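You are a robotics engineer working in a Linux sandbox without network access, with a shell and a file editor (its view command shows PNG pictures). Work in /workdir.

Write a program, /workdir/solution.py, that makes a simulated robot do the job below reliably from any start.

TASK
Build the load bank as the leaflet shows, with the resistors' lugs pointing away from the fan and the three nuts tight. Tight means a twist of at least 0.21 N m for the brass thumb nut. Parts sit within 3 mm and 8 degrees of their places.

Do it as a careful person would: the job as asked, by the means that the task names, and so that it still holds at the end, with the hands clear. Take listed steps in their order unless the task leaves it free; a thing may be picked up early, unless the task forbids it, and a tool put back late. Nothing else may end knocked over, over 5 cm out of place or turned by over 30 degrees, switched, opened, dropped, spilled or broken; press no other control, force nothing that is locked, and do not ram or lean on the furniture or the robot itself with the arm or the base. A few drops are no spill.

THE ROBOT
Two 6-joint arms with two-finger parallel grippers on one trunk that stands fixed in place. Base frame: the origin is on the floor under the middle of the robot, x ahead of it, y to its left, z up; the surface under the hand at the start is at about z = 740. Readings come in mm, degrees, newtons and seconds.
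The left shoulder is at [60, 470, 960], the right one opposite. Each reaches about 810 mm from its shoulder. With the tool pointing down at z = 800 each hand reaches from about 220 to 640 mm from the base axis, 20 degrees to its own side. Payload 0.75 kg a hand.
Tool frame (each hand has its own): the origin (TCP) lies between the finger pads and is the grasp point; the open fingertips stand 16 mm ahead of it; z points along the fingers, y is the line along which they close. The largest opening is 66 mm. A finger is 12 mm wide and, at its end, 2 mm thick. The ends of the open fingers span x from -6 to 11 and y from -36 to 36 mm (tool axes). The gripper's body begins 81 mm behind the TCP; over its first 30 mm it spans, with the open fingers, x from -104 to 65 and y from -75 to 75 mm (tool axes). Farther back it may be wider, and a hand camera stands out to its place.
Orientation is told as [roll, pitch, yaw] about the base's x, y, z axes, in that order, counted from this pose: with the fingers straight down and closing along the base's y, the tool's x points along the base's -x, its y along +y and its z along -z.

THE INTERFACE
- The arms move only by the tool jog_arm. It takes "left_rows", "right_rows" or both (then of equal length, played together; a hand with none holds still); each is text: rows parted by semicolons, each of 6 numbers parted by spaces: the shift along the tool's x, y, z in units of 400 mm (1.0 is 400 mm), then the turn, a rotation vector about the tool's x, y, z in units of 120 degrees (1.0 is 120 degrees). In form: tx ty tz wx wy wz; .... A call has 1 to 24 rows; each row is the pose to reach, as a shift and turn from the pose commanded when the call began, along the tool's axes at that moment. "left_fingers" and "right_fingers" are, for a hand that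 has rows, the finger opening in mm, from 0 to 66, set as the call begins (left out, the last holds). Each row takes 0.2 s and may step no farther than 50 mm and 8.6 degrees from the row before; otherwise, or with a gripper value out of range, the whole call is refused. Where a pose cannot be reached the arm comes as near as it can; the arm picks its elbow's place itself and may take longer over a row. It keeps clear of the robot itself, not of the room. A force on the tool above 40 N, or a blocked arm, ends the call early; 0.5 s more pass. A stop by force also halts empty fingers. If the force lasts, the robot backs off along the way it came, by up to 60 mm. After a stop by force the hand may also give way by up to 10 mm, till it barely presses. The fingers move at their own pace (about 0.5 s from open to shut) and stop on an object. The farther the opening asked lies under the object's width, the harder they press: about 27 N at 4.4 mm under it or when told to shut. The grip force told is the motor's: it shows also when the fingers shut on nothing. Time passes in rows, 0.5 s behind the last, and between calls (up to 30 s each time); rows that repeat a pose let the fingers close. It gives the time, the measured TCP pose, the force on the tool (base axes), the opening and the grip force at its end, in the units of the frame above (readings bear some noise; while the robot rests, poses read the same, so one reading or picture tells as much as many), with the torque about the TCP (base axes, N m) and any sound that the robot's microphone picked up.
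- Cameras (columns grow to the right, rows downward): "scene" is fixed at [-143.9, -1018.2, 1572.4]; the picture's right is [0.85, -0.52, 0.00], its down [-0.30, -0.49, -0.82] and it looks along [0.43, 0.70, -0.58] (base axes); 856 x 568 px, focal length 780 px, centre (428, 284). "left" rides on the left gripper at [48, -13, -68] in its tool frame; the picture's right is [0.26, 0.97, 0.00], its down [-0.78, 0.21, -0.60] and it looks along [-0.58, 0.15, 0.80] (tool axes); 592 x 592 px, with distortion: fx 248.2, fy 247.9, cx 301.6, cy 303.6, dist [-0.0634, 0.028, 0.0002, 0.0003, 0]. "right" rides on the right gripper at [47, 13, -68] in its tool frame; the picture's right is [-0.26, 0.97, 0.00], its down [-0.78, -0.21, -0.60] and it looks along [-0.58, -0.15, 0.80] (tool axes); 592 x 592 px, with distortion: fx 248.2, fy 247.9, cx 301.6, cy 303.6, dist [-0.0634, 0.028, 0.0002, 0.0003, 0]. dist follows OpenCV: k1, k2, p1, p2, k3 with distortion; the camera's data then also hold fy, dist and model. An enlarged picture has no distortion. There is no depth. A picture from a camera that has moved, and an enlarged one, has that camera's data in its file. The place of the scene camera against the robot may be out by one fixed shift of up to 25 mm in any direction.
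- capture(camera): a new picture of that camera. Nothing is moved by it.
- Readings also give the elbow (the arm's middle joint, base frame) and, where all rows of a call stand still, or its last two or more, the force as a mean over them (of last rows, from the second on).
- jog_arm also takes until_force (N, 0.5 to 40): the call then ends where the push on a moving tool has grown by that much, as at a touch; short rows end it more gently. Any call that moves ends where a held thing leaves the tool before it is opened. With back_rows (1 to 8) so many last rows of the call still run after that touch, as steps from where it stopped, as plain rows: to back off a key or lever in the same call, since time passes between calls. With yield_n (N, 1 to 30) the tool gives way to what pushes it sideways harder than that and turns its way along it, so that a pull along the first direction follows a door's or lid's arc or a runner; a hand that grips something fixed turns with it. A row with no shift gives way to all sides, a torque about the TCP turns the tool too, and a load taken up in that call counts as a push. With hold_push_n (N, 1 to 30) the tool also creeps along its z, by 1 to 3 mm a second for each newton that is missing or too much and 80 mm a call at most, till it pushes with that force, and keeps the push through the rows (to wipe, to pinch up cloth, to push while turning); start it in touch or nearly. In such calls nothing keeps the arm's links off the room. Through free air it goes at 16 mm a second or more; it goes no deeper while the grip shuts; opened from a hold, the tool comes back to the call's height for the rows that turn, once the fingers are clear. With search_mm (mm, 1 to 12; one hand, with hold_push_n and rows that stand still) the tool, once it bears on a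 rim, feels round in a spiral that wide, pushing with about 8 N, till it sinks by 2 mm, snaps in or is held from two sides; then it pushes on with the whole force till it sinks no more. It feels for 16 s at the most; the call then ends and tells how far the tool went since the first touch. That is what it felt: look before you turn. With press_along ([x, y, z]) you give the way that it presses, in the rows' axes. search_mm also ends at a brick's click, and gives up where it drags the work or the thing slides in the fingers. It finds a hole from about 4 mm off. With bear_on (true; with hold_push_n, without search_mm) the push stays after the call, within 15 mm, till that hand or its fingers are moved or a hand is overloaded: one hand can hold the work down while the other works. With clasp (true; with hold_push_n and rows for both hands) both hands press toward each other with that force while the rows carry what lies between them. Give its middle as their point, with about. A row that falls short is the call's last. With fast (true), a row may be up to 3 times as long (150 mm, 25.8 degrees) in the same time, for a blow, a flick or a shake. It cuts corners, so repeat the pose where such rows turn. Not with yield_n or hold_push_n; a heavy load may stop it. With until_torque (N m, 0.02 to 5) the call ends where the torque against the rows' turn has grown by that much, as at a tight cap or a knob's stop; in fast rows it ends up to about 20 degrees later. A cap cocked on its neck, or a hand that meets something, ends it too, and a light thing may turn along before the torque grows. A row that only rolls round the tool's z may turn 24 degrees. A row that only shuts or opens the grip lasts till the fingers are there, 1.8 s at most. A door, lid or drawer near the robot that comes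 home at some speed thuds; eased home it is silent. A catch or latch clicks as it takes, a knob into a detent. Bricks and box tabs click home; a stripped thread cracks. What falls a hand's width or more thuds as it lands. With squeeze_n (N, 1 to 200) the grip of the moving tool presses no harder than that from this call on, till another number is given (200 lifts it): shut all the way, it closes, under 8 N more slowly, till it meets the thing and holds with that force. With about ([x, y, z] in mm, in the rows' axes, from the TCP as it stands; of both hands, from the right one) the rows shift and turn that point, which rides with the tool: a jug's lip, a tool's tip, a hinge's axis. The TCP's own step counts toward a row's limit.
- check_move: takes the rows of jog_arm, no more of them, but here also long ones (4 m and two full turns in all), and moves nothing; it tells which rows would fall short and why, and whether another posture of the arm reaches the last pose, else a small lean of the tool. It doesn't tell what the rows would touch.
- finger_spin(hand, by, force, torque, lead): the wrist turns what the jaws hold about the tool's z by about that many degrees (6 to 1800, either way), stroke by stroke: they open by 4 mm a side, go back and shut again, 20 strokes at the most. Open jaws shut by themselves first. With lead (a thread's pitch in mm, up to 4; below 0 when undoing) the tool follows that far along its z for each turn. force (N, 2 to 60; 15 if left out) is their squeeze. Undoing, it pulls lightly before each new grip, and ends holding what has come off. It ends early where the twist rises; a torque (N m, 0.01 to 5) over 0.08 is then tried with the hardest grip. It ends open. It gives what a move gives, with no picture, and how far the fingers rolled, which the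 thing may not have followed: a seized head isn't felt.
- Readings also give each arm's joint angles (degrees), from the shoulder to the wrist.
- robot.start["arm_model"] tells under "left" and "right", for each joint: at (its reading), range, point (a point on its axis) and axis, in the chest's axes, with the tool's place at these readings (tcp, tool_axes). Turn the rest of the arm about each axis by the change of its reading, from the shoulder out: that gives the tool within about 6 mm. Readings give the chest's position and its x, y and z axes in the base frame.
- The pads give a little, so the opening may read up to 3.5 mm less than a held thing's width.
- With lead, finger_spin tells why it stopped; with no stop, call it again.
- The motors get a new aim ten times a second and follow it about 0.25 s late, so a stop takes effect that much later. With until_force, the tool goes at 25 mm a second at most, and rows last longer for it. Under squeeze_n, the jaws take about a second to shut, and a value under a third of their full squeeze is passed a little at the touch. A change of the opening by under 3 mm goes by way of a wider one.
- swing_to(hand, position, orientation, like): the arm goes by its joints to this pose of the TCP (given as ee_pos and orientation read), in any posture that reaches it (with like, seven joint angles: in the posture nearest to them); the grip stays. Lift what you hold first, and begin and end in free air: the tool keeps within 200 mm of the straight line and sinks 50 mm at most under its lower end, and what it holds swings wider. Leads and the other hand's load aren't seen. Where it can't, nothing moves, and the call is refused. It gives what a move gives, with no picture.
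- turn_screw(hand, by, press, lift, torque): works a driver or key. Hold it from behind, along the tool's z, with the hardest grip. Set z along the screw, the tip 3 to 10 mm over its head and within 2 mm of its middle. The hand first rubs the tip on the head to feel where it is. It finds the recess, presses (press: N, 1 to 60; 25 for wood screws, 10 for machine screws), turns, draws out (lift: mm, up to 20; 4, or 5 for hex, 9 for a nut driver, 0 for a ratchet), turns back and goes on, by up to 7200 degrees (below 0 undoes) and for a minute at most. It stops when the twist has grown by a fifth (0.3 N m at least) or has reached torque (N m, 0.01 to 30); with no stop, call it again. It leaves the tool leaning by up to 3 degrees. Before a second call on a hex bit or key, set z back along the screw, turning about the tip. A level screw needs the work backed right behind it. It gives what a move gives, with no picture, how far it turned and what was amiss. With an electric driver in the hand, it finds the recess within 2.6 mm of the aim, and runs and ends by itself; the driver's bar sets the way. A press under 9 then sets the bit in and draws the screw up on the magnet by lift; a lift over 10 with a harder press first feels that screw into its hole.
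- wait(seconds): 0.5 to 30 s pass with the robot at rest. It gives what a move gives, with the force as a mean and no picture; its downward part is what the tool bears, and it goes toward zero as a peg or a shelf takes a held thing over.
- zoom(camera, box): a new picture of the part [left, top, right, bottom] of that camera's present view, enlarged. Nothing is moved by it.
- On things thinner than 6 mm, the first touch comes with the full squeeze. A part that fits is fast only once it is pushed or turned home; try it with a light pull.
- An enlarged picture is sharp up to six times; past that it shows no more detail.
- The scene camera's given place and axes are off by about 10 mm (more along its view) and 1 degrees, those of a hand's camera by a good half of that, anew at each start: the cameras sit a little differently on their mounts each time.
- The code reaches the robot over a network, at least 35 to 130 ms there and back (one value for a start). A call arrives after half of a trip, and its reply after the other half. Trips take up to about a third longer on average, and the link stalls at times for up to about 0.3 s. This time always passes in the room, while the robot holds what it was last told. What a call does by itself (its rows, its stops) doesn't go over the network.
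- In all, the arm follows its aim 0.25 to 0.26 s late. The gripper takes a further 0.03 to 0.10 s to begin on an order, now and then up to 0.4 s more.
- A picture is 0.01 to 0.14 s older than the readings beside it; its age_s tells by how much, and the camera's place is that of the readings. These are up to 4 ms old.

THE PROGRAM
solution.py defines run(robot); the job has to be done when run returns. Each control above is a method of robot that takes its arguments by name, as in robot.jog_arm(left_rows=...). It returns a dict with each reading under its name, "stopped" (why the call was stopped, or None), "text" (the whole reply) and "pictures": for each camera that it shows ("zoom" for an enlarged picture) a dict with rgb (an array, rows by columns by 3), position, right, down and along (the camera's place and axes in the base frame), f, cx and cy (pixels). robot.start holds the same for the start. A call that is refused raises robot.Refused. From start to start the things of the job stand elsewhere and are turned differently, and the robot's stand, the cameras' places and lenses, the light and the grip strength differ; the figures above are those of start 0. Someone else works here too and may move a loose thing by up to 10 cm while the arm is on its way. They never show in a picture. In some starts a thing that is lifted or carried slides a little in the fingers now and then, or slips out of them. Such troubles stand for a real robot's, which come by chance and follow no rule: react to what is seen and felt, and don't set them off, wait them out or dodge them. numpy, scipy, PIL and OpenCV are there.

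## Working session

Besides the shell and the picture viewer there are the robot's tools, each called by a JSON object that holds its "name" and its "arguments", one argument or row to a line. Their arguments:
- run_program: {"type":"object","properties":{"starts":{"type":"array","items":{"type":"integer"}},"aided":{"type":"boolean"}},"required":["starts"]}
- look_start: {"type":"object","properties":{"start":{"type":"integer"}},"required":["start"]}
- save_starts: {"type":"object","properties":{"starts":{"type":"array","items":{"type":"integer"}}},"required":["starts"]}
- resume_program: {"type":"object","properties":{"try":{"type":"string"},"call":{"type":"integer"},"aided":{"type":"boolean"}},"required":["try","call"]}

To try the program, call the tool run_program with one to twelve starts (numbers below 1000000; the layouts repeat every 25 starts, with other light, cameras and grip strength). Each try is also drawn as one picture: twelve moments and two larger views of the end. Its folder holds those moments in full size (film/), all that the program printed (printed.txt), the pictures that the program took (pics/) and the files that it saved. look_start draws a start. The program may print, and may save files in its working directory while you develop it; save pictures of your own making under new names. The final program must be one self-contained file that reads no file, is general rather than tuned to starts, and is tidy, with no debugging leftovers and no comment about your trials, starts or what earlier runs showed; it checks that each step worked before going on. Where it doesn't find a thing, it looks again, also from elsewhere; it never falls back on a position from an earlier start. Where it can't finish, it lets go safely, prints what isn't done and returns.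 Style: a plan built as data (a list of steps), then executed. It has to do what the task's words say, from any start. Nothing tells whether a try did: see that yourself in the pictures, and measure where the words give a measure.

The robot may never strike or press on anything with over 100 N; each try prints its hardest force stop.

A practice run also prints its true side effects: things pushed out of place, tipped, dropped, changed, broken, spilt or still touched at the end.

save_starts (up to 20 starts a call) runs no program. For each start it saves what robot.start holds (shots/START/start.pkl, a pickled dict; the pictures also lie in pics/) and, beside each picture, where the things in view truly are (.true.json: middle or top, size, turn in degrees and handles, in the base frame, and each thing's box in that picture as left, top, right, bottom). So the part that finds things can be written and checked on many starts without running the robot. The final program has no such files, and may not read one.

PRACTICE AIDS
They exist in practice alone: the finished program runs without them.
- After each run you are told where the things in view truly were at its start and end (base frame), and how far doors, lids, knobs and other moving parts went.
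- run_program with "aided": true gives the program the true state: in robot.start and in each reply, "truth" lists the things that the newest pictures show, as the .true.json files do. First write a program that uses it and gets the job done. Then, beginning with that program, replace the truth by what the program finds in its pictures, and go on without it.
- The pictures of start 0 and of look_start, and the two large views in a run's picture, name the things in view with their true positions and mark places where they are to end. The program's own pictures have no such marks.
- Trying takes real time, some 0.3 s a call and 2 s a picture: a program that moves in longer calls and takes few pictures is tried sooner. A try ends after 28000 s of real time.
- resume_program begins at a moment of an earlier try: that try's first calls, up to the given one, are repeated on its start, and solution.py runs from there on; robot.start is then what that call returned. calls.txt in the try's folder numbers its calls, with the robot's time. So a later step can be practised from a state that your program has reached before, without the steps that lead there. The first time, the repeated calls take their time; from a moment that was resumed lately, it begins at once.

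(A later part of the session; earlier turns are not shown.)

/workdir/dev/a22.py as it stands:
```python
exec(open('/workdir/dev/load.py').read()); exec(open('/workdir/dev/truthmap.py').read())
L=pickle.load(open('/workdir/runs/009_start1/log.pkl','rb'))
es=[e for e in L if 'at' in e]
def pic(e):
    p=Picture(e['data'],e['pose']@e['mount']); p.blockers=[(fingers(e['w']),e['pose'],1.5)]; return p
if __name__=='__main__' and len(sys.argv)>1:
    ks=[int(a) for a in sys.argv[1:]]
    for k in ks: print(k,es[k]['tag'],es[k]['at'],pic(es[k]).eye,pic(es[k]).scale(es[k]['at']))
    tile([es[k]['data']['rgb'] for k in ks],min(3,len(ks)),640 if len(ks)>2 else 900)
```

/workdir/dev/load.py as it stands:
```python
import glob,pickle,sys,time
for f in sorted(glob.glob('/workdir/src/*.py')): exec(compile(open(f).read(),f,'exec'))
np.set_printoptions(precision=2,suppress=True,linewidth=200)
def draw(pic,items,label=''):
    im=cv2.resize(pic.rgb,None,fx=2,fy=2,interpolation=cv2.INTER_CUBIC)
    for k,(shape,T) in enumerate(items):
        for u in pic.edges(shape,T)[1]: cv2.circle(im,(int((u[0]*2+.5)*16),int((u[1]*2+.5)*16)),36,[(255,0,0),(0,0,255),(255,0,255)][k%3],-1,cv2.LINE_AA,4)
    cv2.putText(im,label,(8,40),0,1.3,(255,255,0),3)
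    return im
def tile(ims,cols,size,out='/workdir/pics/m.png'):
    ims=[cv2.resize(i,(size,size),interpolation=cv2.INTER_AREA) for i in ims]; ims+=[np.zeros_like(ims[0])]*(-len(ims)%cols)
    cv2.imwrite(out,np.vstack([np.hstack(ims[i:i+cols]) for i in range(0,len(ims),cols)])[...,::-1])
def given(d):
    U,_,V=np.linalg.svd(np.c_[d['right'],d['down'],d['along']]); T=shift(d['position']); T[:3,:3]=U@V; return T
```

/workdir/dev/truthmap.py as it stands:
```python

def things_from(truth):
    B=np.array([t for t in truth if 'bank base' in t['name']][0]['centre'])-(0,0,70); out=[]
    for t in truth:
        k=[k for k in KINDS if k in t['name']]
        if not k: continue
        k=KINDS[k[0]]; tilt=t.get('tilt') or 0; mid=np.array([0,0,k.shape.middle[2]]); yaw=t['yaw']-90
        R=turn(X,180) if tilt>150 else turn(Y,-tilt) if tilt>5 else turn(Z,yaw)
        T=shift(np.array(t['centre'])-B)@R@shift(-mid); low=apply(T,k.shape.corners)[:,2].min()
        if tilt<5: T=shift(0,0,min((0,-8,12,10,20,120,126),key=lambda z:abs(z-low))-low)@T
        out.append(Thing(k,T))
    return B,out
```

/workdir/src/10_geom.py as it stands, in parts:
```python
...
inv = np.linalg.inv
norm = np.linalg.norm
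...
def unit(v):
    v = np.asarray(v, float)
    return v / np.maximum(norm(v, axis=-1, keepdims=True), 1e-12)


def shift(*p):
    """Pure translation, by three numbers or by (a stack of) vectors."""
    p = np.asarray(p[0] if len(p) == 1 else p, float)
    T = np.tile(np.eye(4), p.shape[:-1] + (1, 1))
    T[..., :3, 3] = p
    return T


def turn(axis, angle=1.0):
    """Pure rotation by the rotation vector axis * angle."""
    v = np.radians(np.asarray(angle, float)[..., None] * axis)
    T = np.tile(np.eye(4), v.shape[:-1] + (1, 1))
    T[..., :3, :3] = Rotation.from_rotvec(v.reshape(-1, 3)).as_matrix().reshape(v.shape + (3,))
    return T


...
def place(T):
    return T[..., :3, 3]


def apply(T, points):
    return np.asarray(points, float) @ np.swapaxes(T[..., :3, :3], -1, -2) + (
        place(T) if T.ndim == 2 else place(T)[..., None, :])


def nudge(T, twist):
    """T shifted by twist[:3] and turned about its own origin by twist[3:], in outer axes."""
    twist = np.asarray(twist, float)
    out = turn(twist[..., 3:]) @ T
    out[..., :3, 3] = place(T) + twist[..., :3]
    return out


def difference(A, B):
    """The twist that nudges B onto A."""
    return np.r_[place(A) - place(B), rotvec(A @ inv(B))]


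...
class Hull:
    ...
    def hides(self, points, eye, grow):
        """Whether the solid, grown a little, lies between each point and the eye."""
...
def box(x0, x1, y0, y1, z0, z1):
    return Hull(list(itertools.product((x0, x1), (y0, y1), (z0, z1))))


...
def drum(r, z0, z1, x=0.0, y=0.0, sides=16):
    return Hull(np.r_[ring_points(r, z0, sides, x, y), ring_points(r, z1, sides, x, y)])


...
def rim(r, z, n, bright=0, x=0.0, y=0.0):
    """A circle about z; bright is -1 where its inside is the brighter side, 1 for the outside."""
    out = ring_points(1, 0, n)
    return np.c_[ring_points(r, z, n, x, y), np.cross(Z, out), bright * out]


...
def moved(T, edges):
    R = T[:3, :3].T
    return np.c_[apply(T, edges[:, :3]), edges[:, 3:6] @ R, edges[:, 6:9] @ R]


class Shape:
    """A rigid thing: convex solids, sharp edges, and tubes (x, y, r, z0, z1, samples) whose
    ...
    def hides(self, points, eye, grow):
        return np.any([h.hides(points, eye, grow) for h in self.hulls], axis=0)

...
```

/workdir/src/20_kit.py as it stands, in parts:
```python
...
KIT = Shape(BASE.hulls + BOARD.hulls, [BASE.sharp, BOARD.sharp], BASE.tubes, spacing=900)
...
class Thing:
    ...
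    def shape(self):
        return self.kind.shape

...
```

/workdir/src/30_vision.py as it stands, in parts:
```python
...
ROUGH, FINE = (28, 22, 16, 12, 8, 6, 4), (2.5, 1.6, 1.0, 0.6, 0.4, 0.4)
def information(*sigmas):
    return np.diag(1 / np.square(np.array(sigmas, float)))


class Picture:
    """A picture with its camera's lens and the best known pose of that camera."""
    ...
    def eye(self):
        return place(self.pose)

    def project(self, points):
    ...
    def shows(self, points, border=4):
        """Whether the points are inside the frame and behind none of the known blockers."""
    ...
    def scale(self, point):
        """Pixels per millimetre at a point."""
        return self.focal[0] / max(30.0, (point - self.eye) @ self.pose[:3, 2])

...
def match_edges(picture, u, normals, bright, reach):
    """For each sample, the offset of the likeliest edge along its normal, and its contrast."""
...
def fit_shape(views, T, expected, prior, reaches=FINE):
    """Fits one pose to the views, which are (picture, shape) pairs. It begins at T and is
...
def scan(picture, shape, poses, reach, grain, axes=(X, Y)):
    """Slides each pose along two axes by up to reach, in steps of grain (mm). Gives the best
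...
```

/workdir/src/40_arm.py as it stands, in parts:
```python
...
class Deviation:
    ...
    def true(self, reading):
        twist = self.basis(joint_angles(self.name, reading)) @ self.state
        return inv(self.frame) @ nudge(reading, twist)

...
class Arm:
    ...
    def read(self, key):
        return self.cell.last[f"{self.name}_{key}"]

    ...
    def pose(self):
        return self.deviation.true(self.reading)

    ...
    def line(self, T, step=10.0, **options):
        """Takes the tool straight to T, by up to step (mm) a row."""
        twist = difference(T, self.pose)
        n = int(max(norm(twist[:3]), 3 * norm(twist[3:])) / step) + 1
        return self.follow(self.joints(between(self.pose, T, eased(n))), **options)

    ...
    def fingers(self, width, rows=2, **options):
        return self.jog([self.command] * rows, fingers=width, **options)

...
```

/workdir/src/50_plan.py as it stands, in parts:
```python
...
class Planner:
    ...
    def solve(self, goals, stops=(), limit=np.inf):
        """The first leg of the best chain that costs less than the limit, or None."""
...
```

View /workdir/pics/m.png

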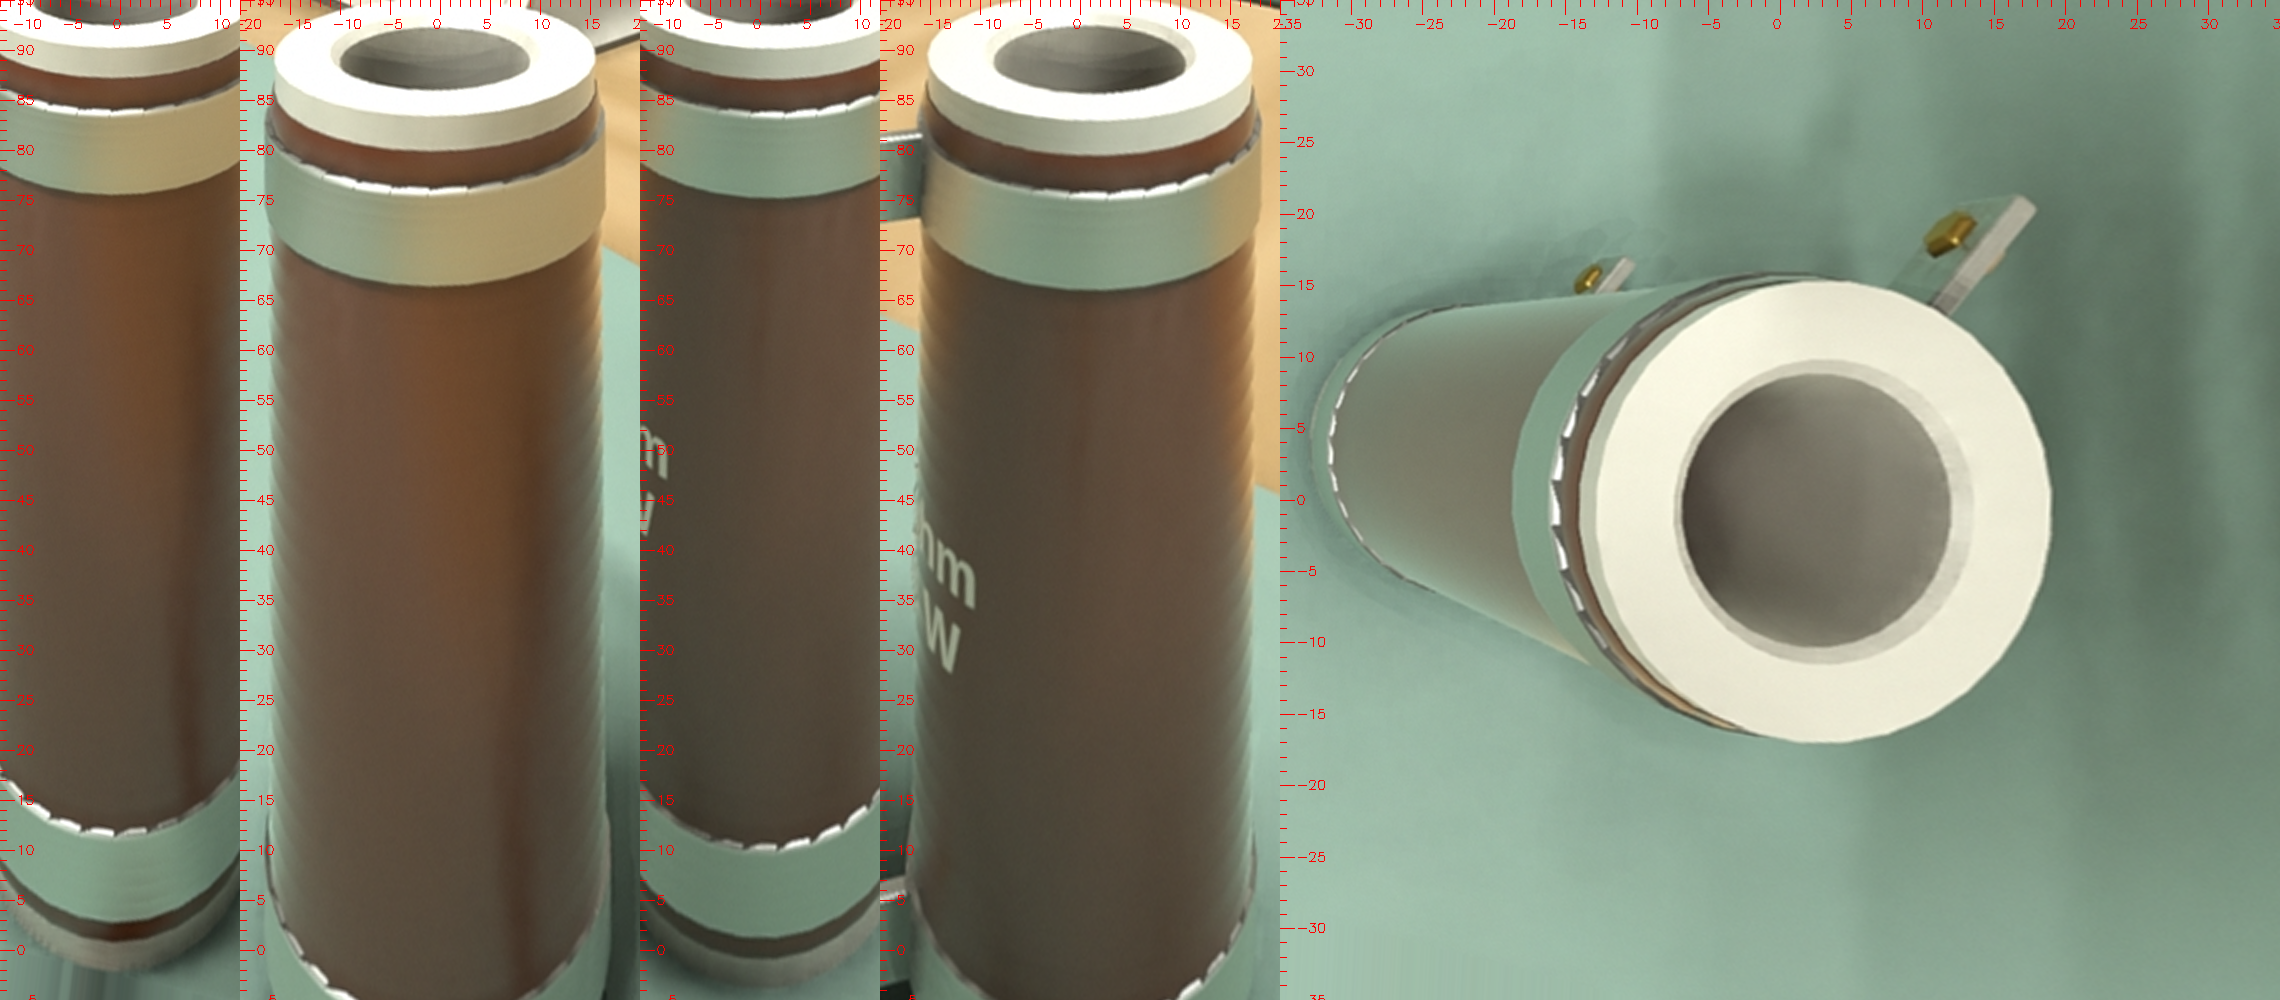

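```bash
cd /workdir; python3 - <<'E'
import json,glob
seen=set()
for f in sorted(glob.glob('shots/1/pics/*.true.json')):
    for t in json.load(open(f))['things']:
        if t['name'] in seen: continue
        seen.add(t['name']); print({k:v for k,v in t.items() if k not in('box',)})
E
cat > dev/dims.py <<'E'
import sys; _a=sys.argv; sys.argv=sys.argv[:1]
exec(open('/workdir/dev/a22.py').read()); sys.argv=_a
def raw_edges(shape,eye):
    found=[shape.sharp]
    for x,y,r,z0,z1,n in shape.tubes:
        away=eye[:2]-(x,y)
        for side in(-1,1):
            a=np.arctan2(away[1],away[0])+side*np.arccos(min(1,r/norm(away))); px,py=x+r*np.cos(a),y+r*np.sin(a); found.append(line((px,py,z0),(px,py,z1),n))
    return np.concatenate(found)
def fit_dims(make,p0,ps,T0,sig=(.3,.3,.3,.05,.05,.05),free=(5,5,.2,.1,.1,20),reaches=(2,1.5,1,.7,.5,.4,.4,.3,.3),hold=.7):
    names=list(p0); p=np.array([p0[k] for k in names],float); P0=p.copy(); n=len(p); m=len(ps); x=np.zeros(6+6*m)
    prior=np.r_[np.full(n,1/hold**2),1/np.square(free),np.tile(1/np.square(sig),m)]
    mk=lambda p:make(**dict(zip(names,p)))
    for reach in reaches:
        A=[];b=[];W=[]; S=mk(p); Ss=[mk(p+.01*np.eye(n)[i]) for i in range(n)]
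        for j,pc in enumerate(ps):
            T=nudge(T0,x[:6]+x[6+6*j:12+6*j]); eye=apply(inv(T),pc.eye); E=raw_edges(S,eye); keep=~S.hides(E[:,:3],eye,-.25)&pc.shows(apply(T,E[:,:3]))
            E=moved(T,E[keep]); pts=E[:,:3]; u=pc.project(pts); nn=unit(pc.project(pts+.01*E[:,3:6])-u)[:,::-1]*(1,-1); br=np.sign(np.sum((pc.project(pts+.01*E[:,6:9])-u)*nn,1))
            sc=pc.scale(pts.mean(0)); off,con=match_edges(pc,u,nn,br,max(3,reach*sc))
            sl=np.stack([np.sum((pc.project(pts+.01*a)-u)*nn,1)/.01 for a in(X,Y,Z)],1); Jp=np.c_[sl,np.radians(np.cross(pts-place(T),sl))]
            Jd=np.stack([np.sum((pc.project(apply(T,raw_edges(s,eye)[keep,:3]))-u)*nn,1)/.01 for s in Ss],1)
            J=np.zeros((len(u),n+6+6*m)); J[:,:n]=Jd; J[:,n:n+6]=Jp; J[:,n+6+6*j:n+12+6*j]=Jp
            A.append(J/sc); b.append(off/sc); W.append(np.clip((con-1.2)/4,0,1))
        A=np.concatenate(A);b=np.concatenate(b);W=np.concatenate(W); d=np.zeros(A.shape[1])
        for it in range(5):
            w=W/(1+((b-A@d)/(reach/4))**2)/.2**2; H=A.T@(w[:,None]*A)+np.diag(prior); d=np.linalg.solve(H,A.T@(w*b)-prior*np.r_[p-P0,x])
        p=p+d[:n]; x=x+d[n:]
    sd=np.sqrt(np.diag(inv(H)))
    print(' '.join('%s=%.2f(%.2f)'%(k,v,s) for k,v,s in zip(names,p,sd)),'| q %.2f'%np.mean(W*(np.abs(b-A@d)<.2)),place(nudge(T0,x[:6])),x[3:6]); print(x[6:].reshape(-1,6))
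    return mk(p),[nudge(T0,x[:6]+x[6+6*j:12+6*j]) for j in range(m)]
def show(ps,S,Ts,size=700):
    tile([draw(p,[(S,T)]) for p,T in zip(ps,Ts)],min(3,len(ps)),size)
E
cat > dev/a24.py <<'E'
exec(open('/workdir/dev/dims.py').read())
def mk(R,H,e,rb,rc,Rb,b0,b1,Rband,l1,lt,lh):
    return Shape([drum(R,0,H,sides=40)]+[box(R,l1,-lt,lt,z-lh,z+lh) for z in((b0+b1)/2,H-(b0+b1)/2)],[rim(R,H,60,-1),rim(R,0,40),rim(rb,H-1,40,1),rim(rc,H,40,1),rim(R,H-e,40),rim(R,e,40)]+[rim(Rband,z,40) for z in(b0,b1,H-b0,H-b1)]+[line((R+2,y,z+dz),(l1-1,y,z+dz),6) for z in((b0+b1)/2,H-(b0+b1)/2) for y in(-lt,lt) for dz in(-lh,lh)]+[line((l1,y,z-3),(l1,y,z+3),5) for z in((b0+b1)/2,H-(b0+b1)/2) for y in(-lt,lt)],[(0,0,Rb,16,74,16)])
ps=[pic(es[k]) for k in(3,4,5)]
S,Ts=fit_dims(mk,dict(R=16,H=90,e=3,rb=9.5,rc=10.5,Rb=16,b0=6,b1=14,Rband=16.5,l1=27,lt=1,lh=4),ps,shift(38,-317,0)@turn(Z,50),reaches=(4,3,2,1.5,1,.7,.5,.4,.4,.3,.3))
show(ps,S,Ts)
E
python3 dev/a24.py
```

```text
{'name': 'ceramic bush', 'centre': [302.0, -48.0, 748.0], 'size': [30.0, 30.0, 17.0], 'yaw': -77.0, 'tilt': 0, 'foot_top_z': [740.0, 757.0]}
{'name': 'green resistor', 'centre': [467.0, 264.0, 793.0], 'size': [32.0, 45.0, 90.0], 'yaw': -54.0, 'tilt': 0, 'foot_top_z': [748.0, 838.0]}
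{'name': 'brown resistor', 'centre': [563.0, -403.0, 793.0], 'size': [32.0, 45.0, 90.0], 'yaw': 140.0, 'tilt': 0, 'foot_top_z': [748.0, 838.0]}
{'name': 'black resistor', 'centre': [495.0, 71.0, 793.0], 'size': [32.0, 45.0, 90.0], 'yaw': -50.0, 'tilt': 0, 'foot_top_z': [748.0, 838.0]}
{'name': 'red tie bar', 'centre': [595.0, 160.0, 763.0], 'size': [176.0, 34.0, 6.0], 'yaw': -90.0, 'tilt': 0, 'foot_top_z': [760.0, 766.0]}
{'name': 'cooling fan', 'centre': [619.0, -67.0, 778.0], 'size': [60.0, 25.0, 60.0], 'yaw': -93.0, 'tilt': 0, 'foot_top_z': [748.0, 808.0]}
{'name': 'brass thumb nut', 'centre': [377.0, -173.0, 755.0], 'size': [28.0, 28.0, 15.0], 'yaw': -168.0, 'tilt': 0, 'foot_top_z': [748.0, 763.0]}
{'name': 'load bank kit board', 'centre': [495.0, -90.0, 750.0], 'size': [780.0, 350.0, 20.0], 'yaw': -90.0, 'tilt': 0, 'foot_top_z': [740.0, 760.0]}
{'name': 'load bank base', 'centre': [520.0, -90.0, 818.0], 'size': [210.0, 130.0, 140.0], 'yaw': -90.0, 'tilt': 0, 'foot_top_z': [748.0, 888.0]}
R=16.00(0.04) H=90.98(0.14) e=3.00(0.05) rb=9.50(0.70) rc=9.87(0.04) Rb=16.43(0.04) b0=5.62(0.05) b1=13.97(0.05) Rband=17.24(0.04) l1=29.11(0.09) lt=1.11(0.07) lh=3.75(0.06) | q 0.60 [  36.98 -316.76    0.2 ] [ 0.25 -0.    1.14]
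[[ 0.02  0.11  0.35  0.02  0.01  0.  ]
 [ 1.24  0.2   0.71 -0.    0.04  0.  ]
 [-1.26 -0.31 -0.62  0.05 -0.05 -0.  ]]
```

View /workdir/pics/m.png

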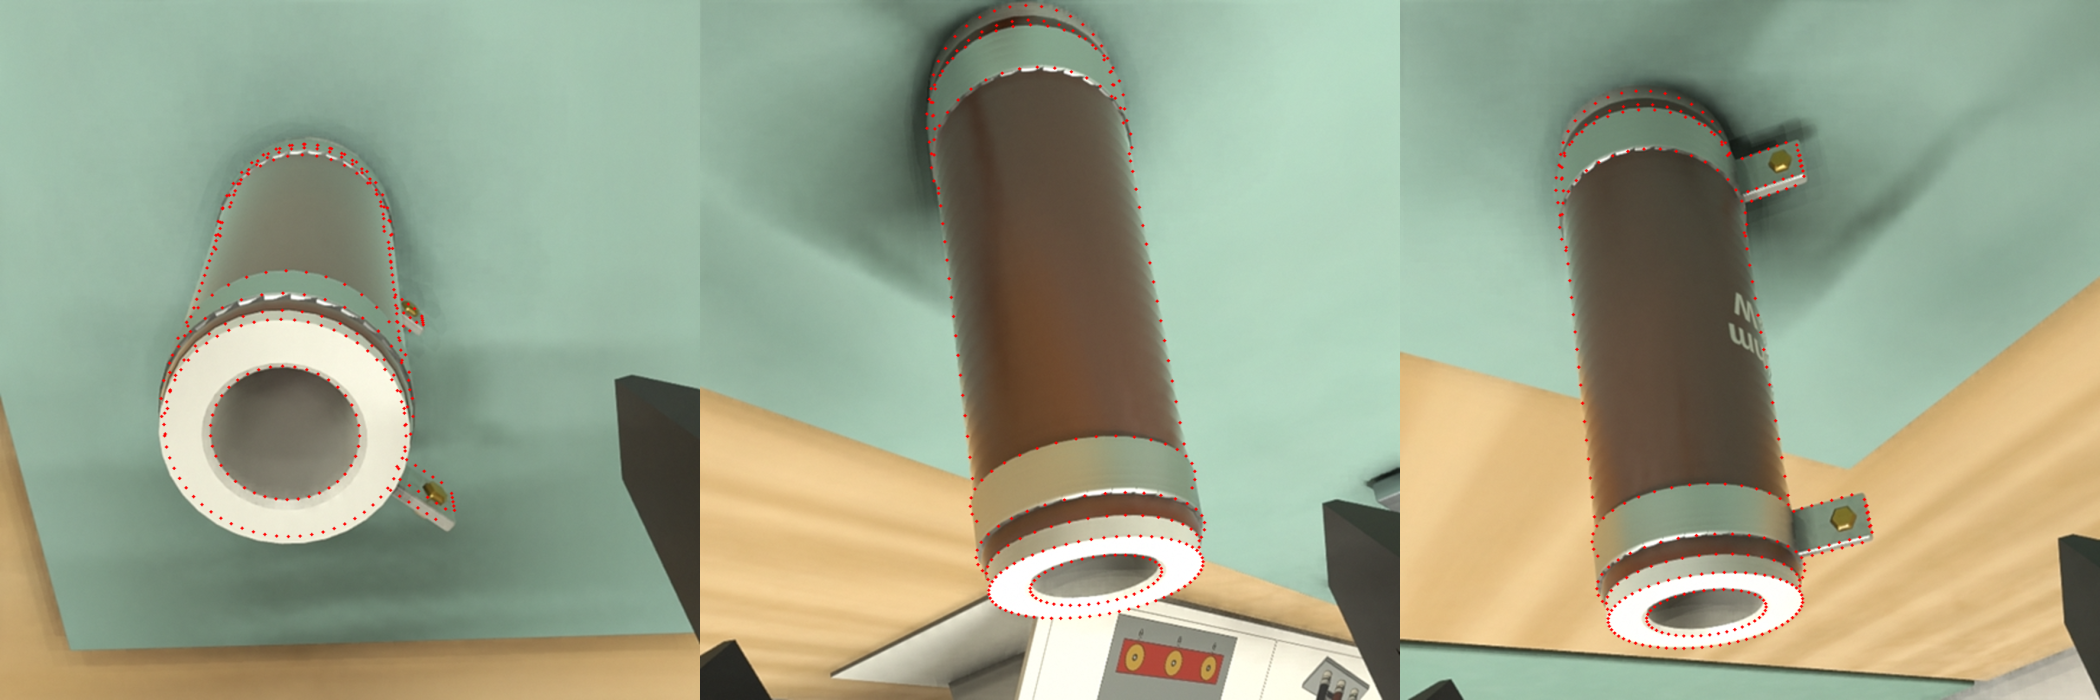

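```bash
cd /workdir; cat > dev/a24.py <<'E'
exec(open('/workdir/dev/dims.py').read())
def mk(e,rb,rc,Rb,b0,b1,Rband,l1,lt,lh,R=16,H=90):
    return Shape([drum(R,0,H,sides=40)]+[box(R,l1,-lt,lt,z-lh,z+lh) for z in((b0+b1)/2,H-(b0+b1)/2)],[rim(R,H,60,-1),rim(R,0,40),rim(rb,H,40,1),rim(rc,H,40,1),rim(R,H-e,40),rim(R,e,40)]+[rim(Rband,z,40) for z in(b0,b1,H-b0,H-b1)]+[line((R+2,y,z+dz),(l1-1,y,z+dz),6) for z in((b0+b1)/2,H-(b0+b1)/2) for y in(-lt,lt) for dz in(-lh,lh)]+[line((l1,y,z-3),(l1,y,z+3),5) for z in((b0+b1)/2,H-(b0+b1)/2) for y in(-lt,lt)],[(0,0,Rb,16,74,16)])
ps=[pic(es[k]) for k in(3,4,5)]
S,Ts=fit_dims(mk,dict(e=3,rb=9.5,rc=10.5,Rb=16,b0=6,b1=14,Rband=16.5,l1=29,lt=1,lh=4),ps,shift(37.5,-317,0)@turn(Z,50),sig=(2,2,2,.2,.2,.2),reaches=(3,2,1.5,1,.7,.5,.4,.4,.3,.3))
ims=[draw(p,[(S,T)]) for p,T in zip(ps,Ts)]
def nut(R,h,rh,rhub,H=15):
    return Shape([drum(R,h,H,sides=40),drum(rhub,0,h)],[rim(R,H,60),rim(R,h,60),rim(rh,H,24),rim(rhub,0,24)],[(0,0,R,h+1,H-1,6)])
ps=[pic(es[k]) for k in(0,1,2)]
S,Ts=fit_dims(nut,dict(R=13.8,h=4,rh=3.2,rhub=7),ps,shift(-143,-83,0),sig=(2,2,2,.2,.2,.2),free=(5,5,.2,.1,.1,.1))
ims+=[draw(p,[(S,T)]) for p,T in zip(ps,Ts)]
tile(ims,3,650)
E
python3 dev/a24.py
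```

```text
e=2.64(0.05) rb=9.63(0.03) rc=9.63(0.03) Rb=16.20(0.04) b0=5.64(0.06) b1=13.74(0.05) Rband=16.91(0.03) l1=28.80(0.08) lt=1.00(0.05) lh=3.79(0.05) | q 0.60 [  36.02 -316.49    0.07] [ 0.14  0.02 -0.28]
[[-0.27  0.06  3.95  0.16  0.02 -0.04]
 [ 1.39 -1.13  2.07  0.04  0.06  0.  ]
 [-1.36  1.15  0.96  0.35 -0.02  0.04]]
R=13.85(0.15) h=4.72(0.18) rh=3.37(0.06) rhub=7.35(0.36) | q 0.33 [-142.63  -82.      0.01] [-0.01 -0.    0.  ]
[[ 0.05 -2.86  4.17 -0.   -0.01  0.  ]
 [ 1.22  3.04 -3.15 -0.03  0.01 -0.  ]
 [-1.21 -0.02  0.01 -0.   -0.01  0.  ]]
```

View /workdir/pics/m.png

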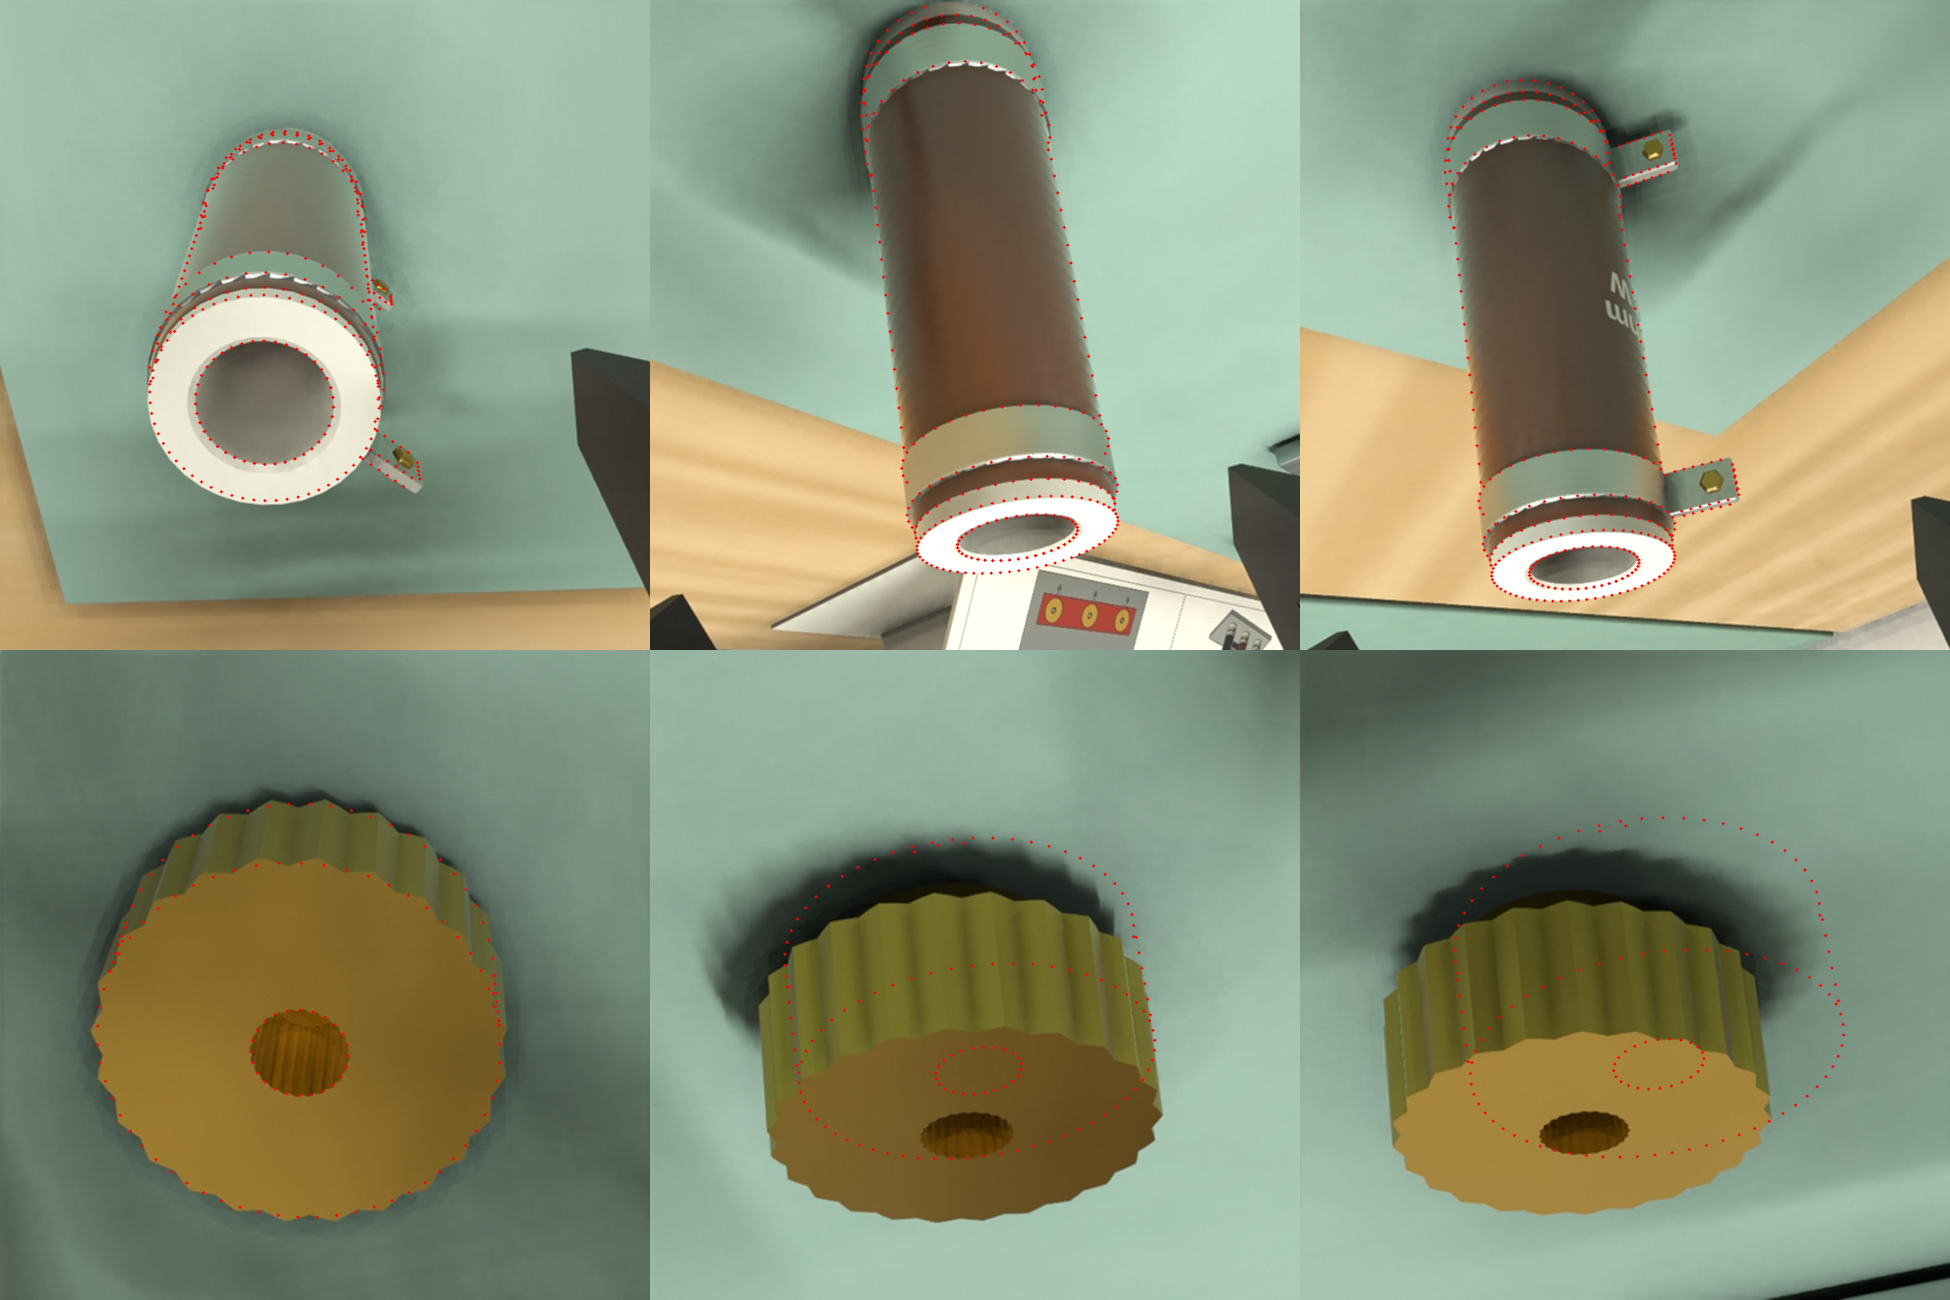

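```bash
cd /workdir; cat > dev/a25.py <<'E'
exec(open('/workdir/dev/dims.py').read())
P=[e for e in L if e['kind']=='picture']; ims=[]
for i,e in enumerate(P):
    if 'at' in e:
        w=P[i-1]; d=difference(e['pose'],w['pose']); p=Picture(w['data'],e['pose']@e['mount']); p.blockers=[(fingers(e['w']),e['pose'],1.5)]
        f=fit_shape([(p,KIT)],np.eye(4),np.eye(4),information(5,5,5,2,2,2),(8,6,4)+FINE)
        print(es.index(e) if 0 else [id(x) for x in es].index(id(e)),e['tag'][:6],'upd',d,'refit q%.2f n%d'%(f.quality,f.count),difference(f.pose@shift(e['at']),shift(e['at'])))
        if len(ims)<6: ims.append(draw(p,[(KIT,np.eye(4))]))
tile(ims,3,650)
E
python3 dev/a25.py
```

```text
0 nut upd [0. 0. 0. 0. 0. 0.] refit q0.52 n122 [ 0.15  4.19  2.38  0.22  0.4  -0.87]
1 nut upd [ 0.  0.  0. -0. -0.  0.] refit q0.57 n107 [-0.21 -5.14  3.34  0.09  0.66 -0.32]
2 nut upd [ 0.  0.  0. -0. -0. -0.] refit q0.36 n66 [-1.15 -5.38  1.15 -0.45 -0.22  0.18]
3 brown  upd [-18.1   -9.13   3.39  -0.47   0.05   0.46] refit q1.00 n40 [-0.25 -1.17 -1.47  0.67 -0.54  0.23]
4 brown  upd [ 2.47 -0.17 -3.55 -0.27 -0.46  0.64] refit q0.81 n96 [-1.45  0.37  0.82 -0.17 -0.04 -0.17]
5 brown  upd [ 0.  0.  0.  0.  0. -0.] refit q0.84 n27 [ 0.14 -1.54 -2.51  0.93  0.35 -0.33]
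6 bush upd [ 0.  0.  0.  0. -0. -0.] refit q0.68 n34 [-1.7  -1.06  1.01  0.19  0.54 -0.3 ]
7 bush upd [ 3.14  1.07  0.2   0.36 -0.51  0.51] refit q0.73 n247 [-0.11  0.08  0.25 -0.01  0.02 -0.  ]
8 bush upd [ 1.87 -1.62 -1.15 -0.77 -0.1   0.32] refit q1.00 n36 [-0.08 -0.31 -0.04  0.13  0.05 -0.04]
9 bush upd [-0.84 -1.54 -0.63  0.06  0.02 -0.15] refit q0.85 n50 [ 0.05  0.01  0.34 -0.01  0.08 -0.01]
10 bush upd [ 0.  0.  0. -0.  0. -0.] refit q0.70 n16 [-1.24  0.3   1.65 -0.01  0.56  0.18]
11 bush upd [ 0.  0.  0. -0. -0.  0.] refit q0.69 n271 [-0.35 -0.61  0.79  0.04  0.37  0.08]
12 pocket upd [ 2.76  1.57 -3.32 -0.03 -0.42 -0.1 ] refit q0.83 n281 [-0.08  0.02  0.06  0.02  0.02  0.01]
13 pocket upd [ 0.27  0.15  0.26 -0.14 -0.18  0.03] refit q0.87 n297 [-0.02  0.01 -0.14  0.01  0.01  0.01]
14 pocket upd [ 0.96  0.68 -1.14  0.15 -0.05 -0.09] refit q0.83 n249 [-0.11 -0.27  0.36 -0.09  0.08 -0.04]
15 rod upd [ 0.11 -0.1  -1.43 -0.21 -0.08 -0.04] refit q0.90 n220 [ 0.04 -0.02  0.12  0.03  0.04  0.01]
16 rod upd [ 1.45  0.34  0.51  0.21 -0.35  0.07] refit q0.83 n280 [-0.17 -0.05  0.11 -0.01  0.02 -0.01]
```

View /workdir/pics/m.png

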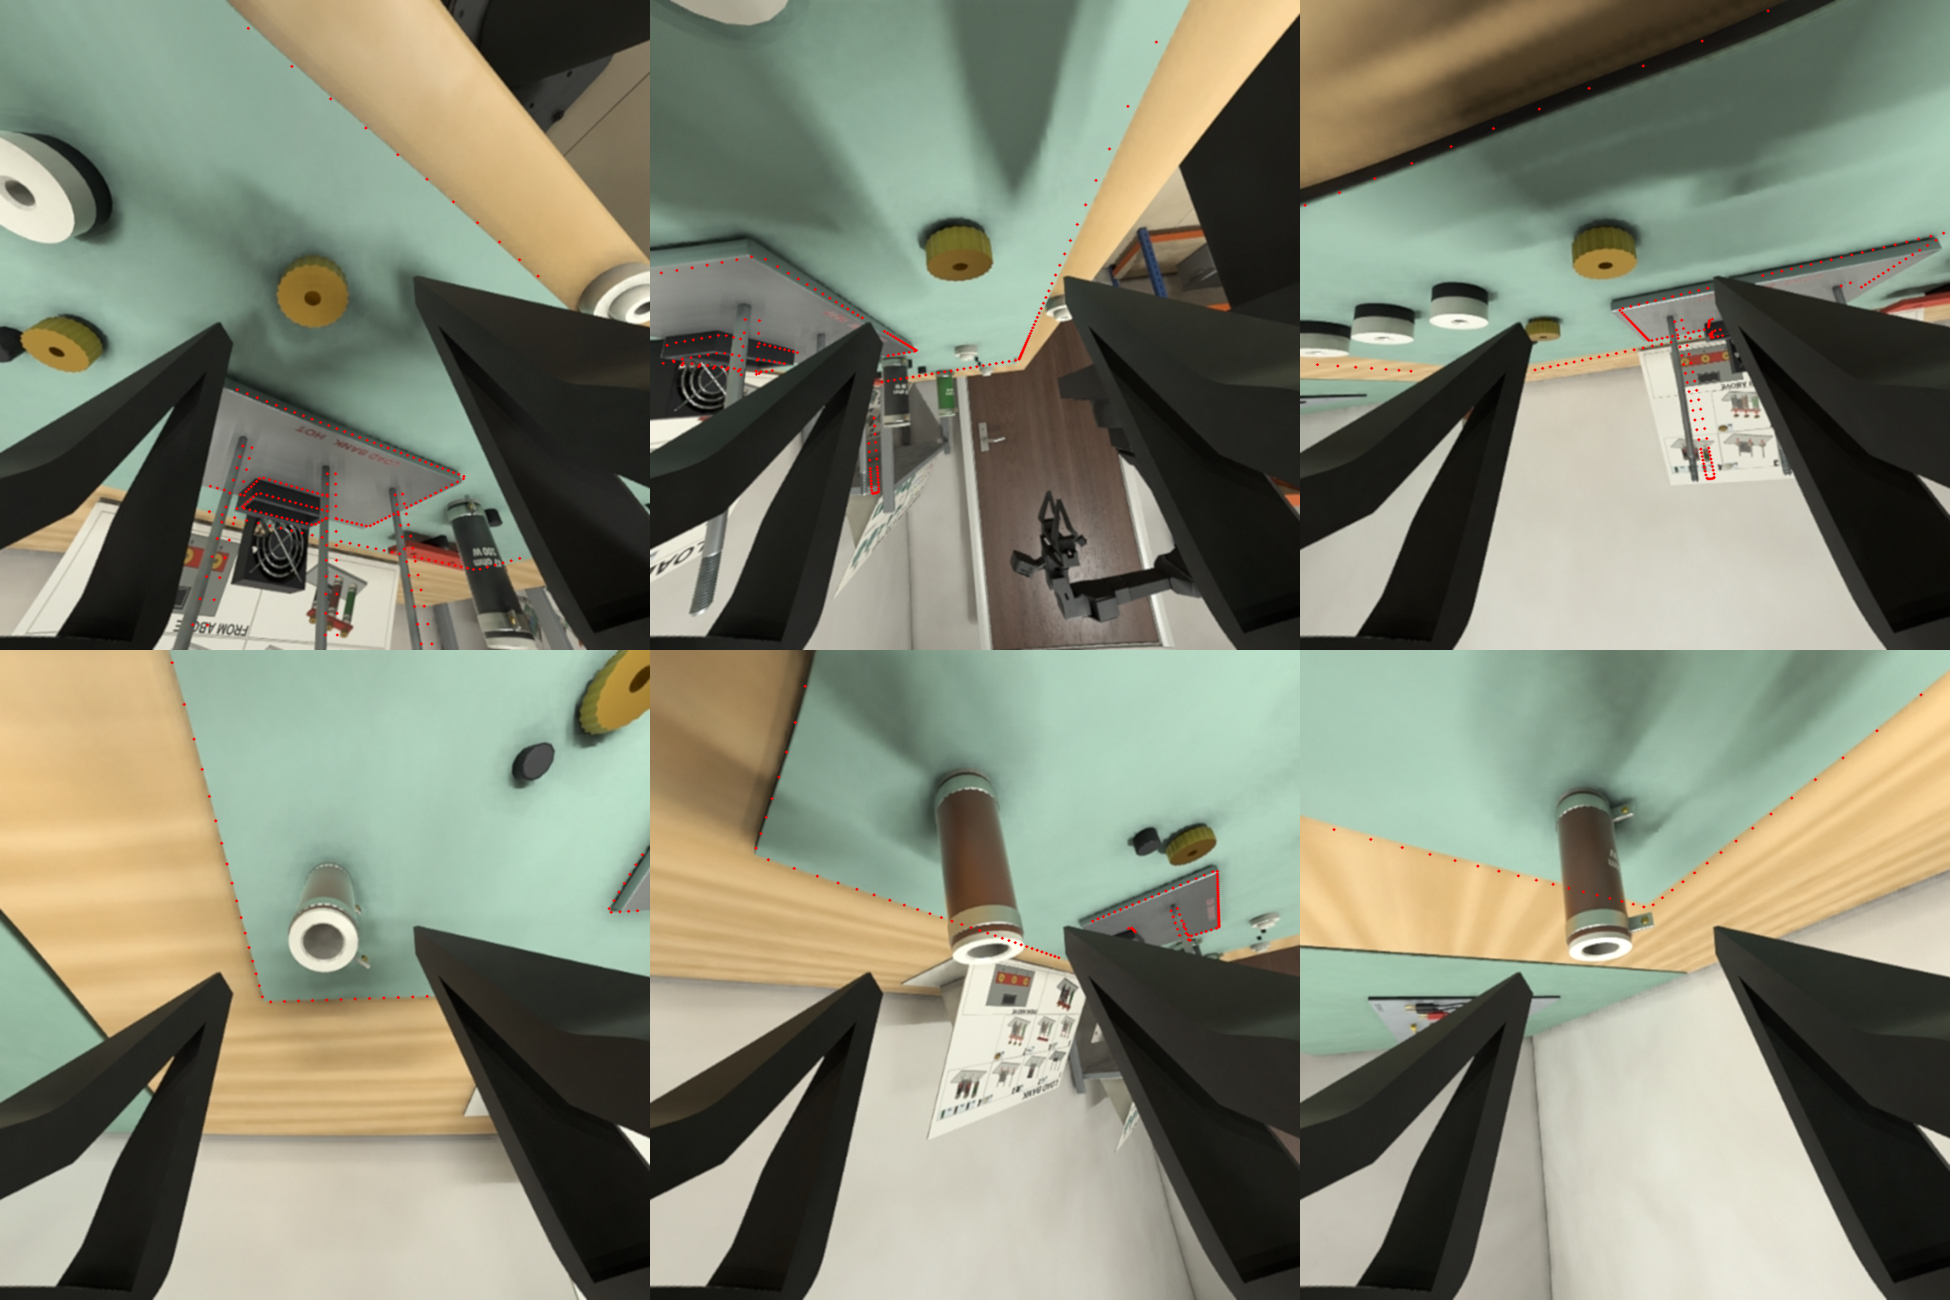

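```bash
cd /workdir; python3 - <<'E'
s=open('dev/dims.py').read()
s=s.replace("def fit_dims(make,p0,ps,T0,","def fit_dims(make,p0,ps,T0,pre=8,")
s=s.replace("    for reach in reaches:\n","""    for j,pc in enumerate(ps):
        if pre:
            Tj=scan(pc,mk(p),[shift(pc.pose[:3,2]*d)@T0 for d in range(-6,7,1)],pre,.3,pc.pose[:3,:2].T)[0][1]; x[6+6*j:12+6*j]=difference(Tj,T0)
    for reach in reaches:
""",1)
open('dev/dims.py','w').write(s)
E
cat > dev/a24.py <<'E'
exec(open('/workdir/dev/dims.py').read())
kw=dict(sig=(4,4,4,.3,.3,.01),free=(5,5,.2,.1,.1,.1),reaches=(1,.7,.5,.4,.4,.3,.3))
def nut(h,rh,rhub,R=13.65,H=15):
    return Shape([drum(R,h,H,sides=40),drum(rhub,0,h)],[rim(R,H,120),rim(R,h,120),rim(rh,H,24),rim(rhub,0,24)],[(0,0,R+.15,h+1,H-1,6)])
ps=[pic(es[k]) for k in(0,1,2)]
S,Ts=fit_dims(nut,dict(h=4.5,rh=3.2,rhub=8),ps,shift(-143,-83,0),**kw)
ims=[draw(p,[(S,T)]) for p,T in zip(ps,Ts)]
def bush(f,rs,rt,rc,rh,hs,R=15,H=17):
    return Shape([drum(R,0,f,sides=40),drum(rt,f,H)],[rim(R,0,60),rim(R,f,60),rim(rs,f,40),rim(rs,hs,40),rim(rt,H,40),rim(rc,H,24),rim(rc,0,24),rim(rh,1.2,20),rim(rh,H-1.2,20)],[(0,0,R,1,f-1,6)])
p0=dict(f=10,rs=9,rt=7.5,rc=4.8,rh=3.5,hs=14)
ps=[pic(es[k]) for k in(6,7,8)]
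S,Ts=fit_dims(bush,p0,ps,shift(-125,-300,18.5)@turn(X,180),**kw)
ims+=[draw(p,[(S,T)]) for p,T in zip(ps,Ts)]
ps=[pic(es[k]) for k in(9,10,11)]
S,Ts=fit_dims(bush,p0,ps,shift(-133,388,0),**kw)
ims+=[draw(p,[(S,T)]) for p,T in zip(ps,Ts)]
tile(ims,3,600)
E
python3 dev/a24.py
```

```text
h=5.29(0.07) rh=3.27(0.03) rhub=7.74(0.13) | q 0.63 [-142.99  -86.49    0.04] [ 0.03  0.06 -0.  ]
[[-0.9   1.04  6.59 -0.04  0.02  0.  ]
 [ 2.34 -1.64  7.1  -0.04  0.38  0.  ]
 [-1.43 -1.63  4.12  0.31  0.16 -0.  ]]
f=10.07(0.06) rs=9.00(0.70) rt=6.65(0.15) rc=4.77(0.03) rh=3.50(0.70) hs=14.00(0.70) | q 0.90 [-126.   -300.24   18.52] [0.01 0.04 0.  ]
[[-3.35  0.14  3.11  0.08  0.24 -0.  ]
 [ 1.6   0.44  2.54 -0.13  0.15  0.  ]
 [ 1.1  -0.73  0.89  0.12 -0.03 -0.  ]]
f=9.99(0.03) rs=9.00(0.03) rt=7.50(0.03) rc=4.77(0.04) rh=3.50(0.70) hs=14.05(0.12) | q 0.80 [-132.97  388.27    0.01] [-0.03  0.03 -0.  ]
[[-0.03 -0.08  0.64  0.06  0.02 -0.  ]
 [ 0.33  1.22  0.62 -0.29  0.08  0.  ]
 [-0.28 -0.96  1.38  0.    0.22 -0.  ]]
```

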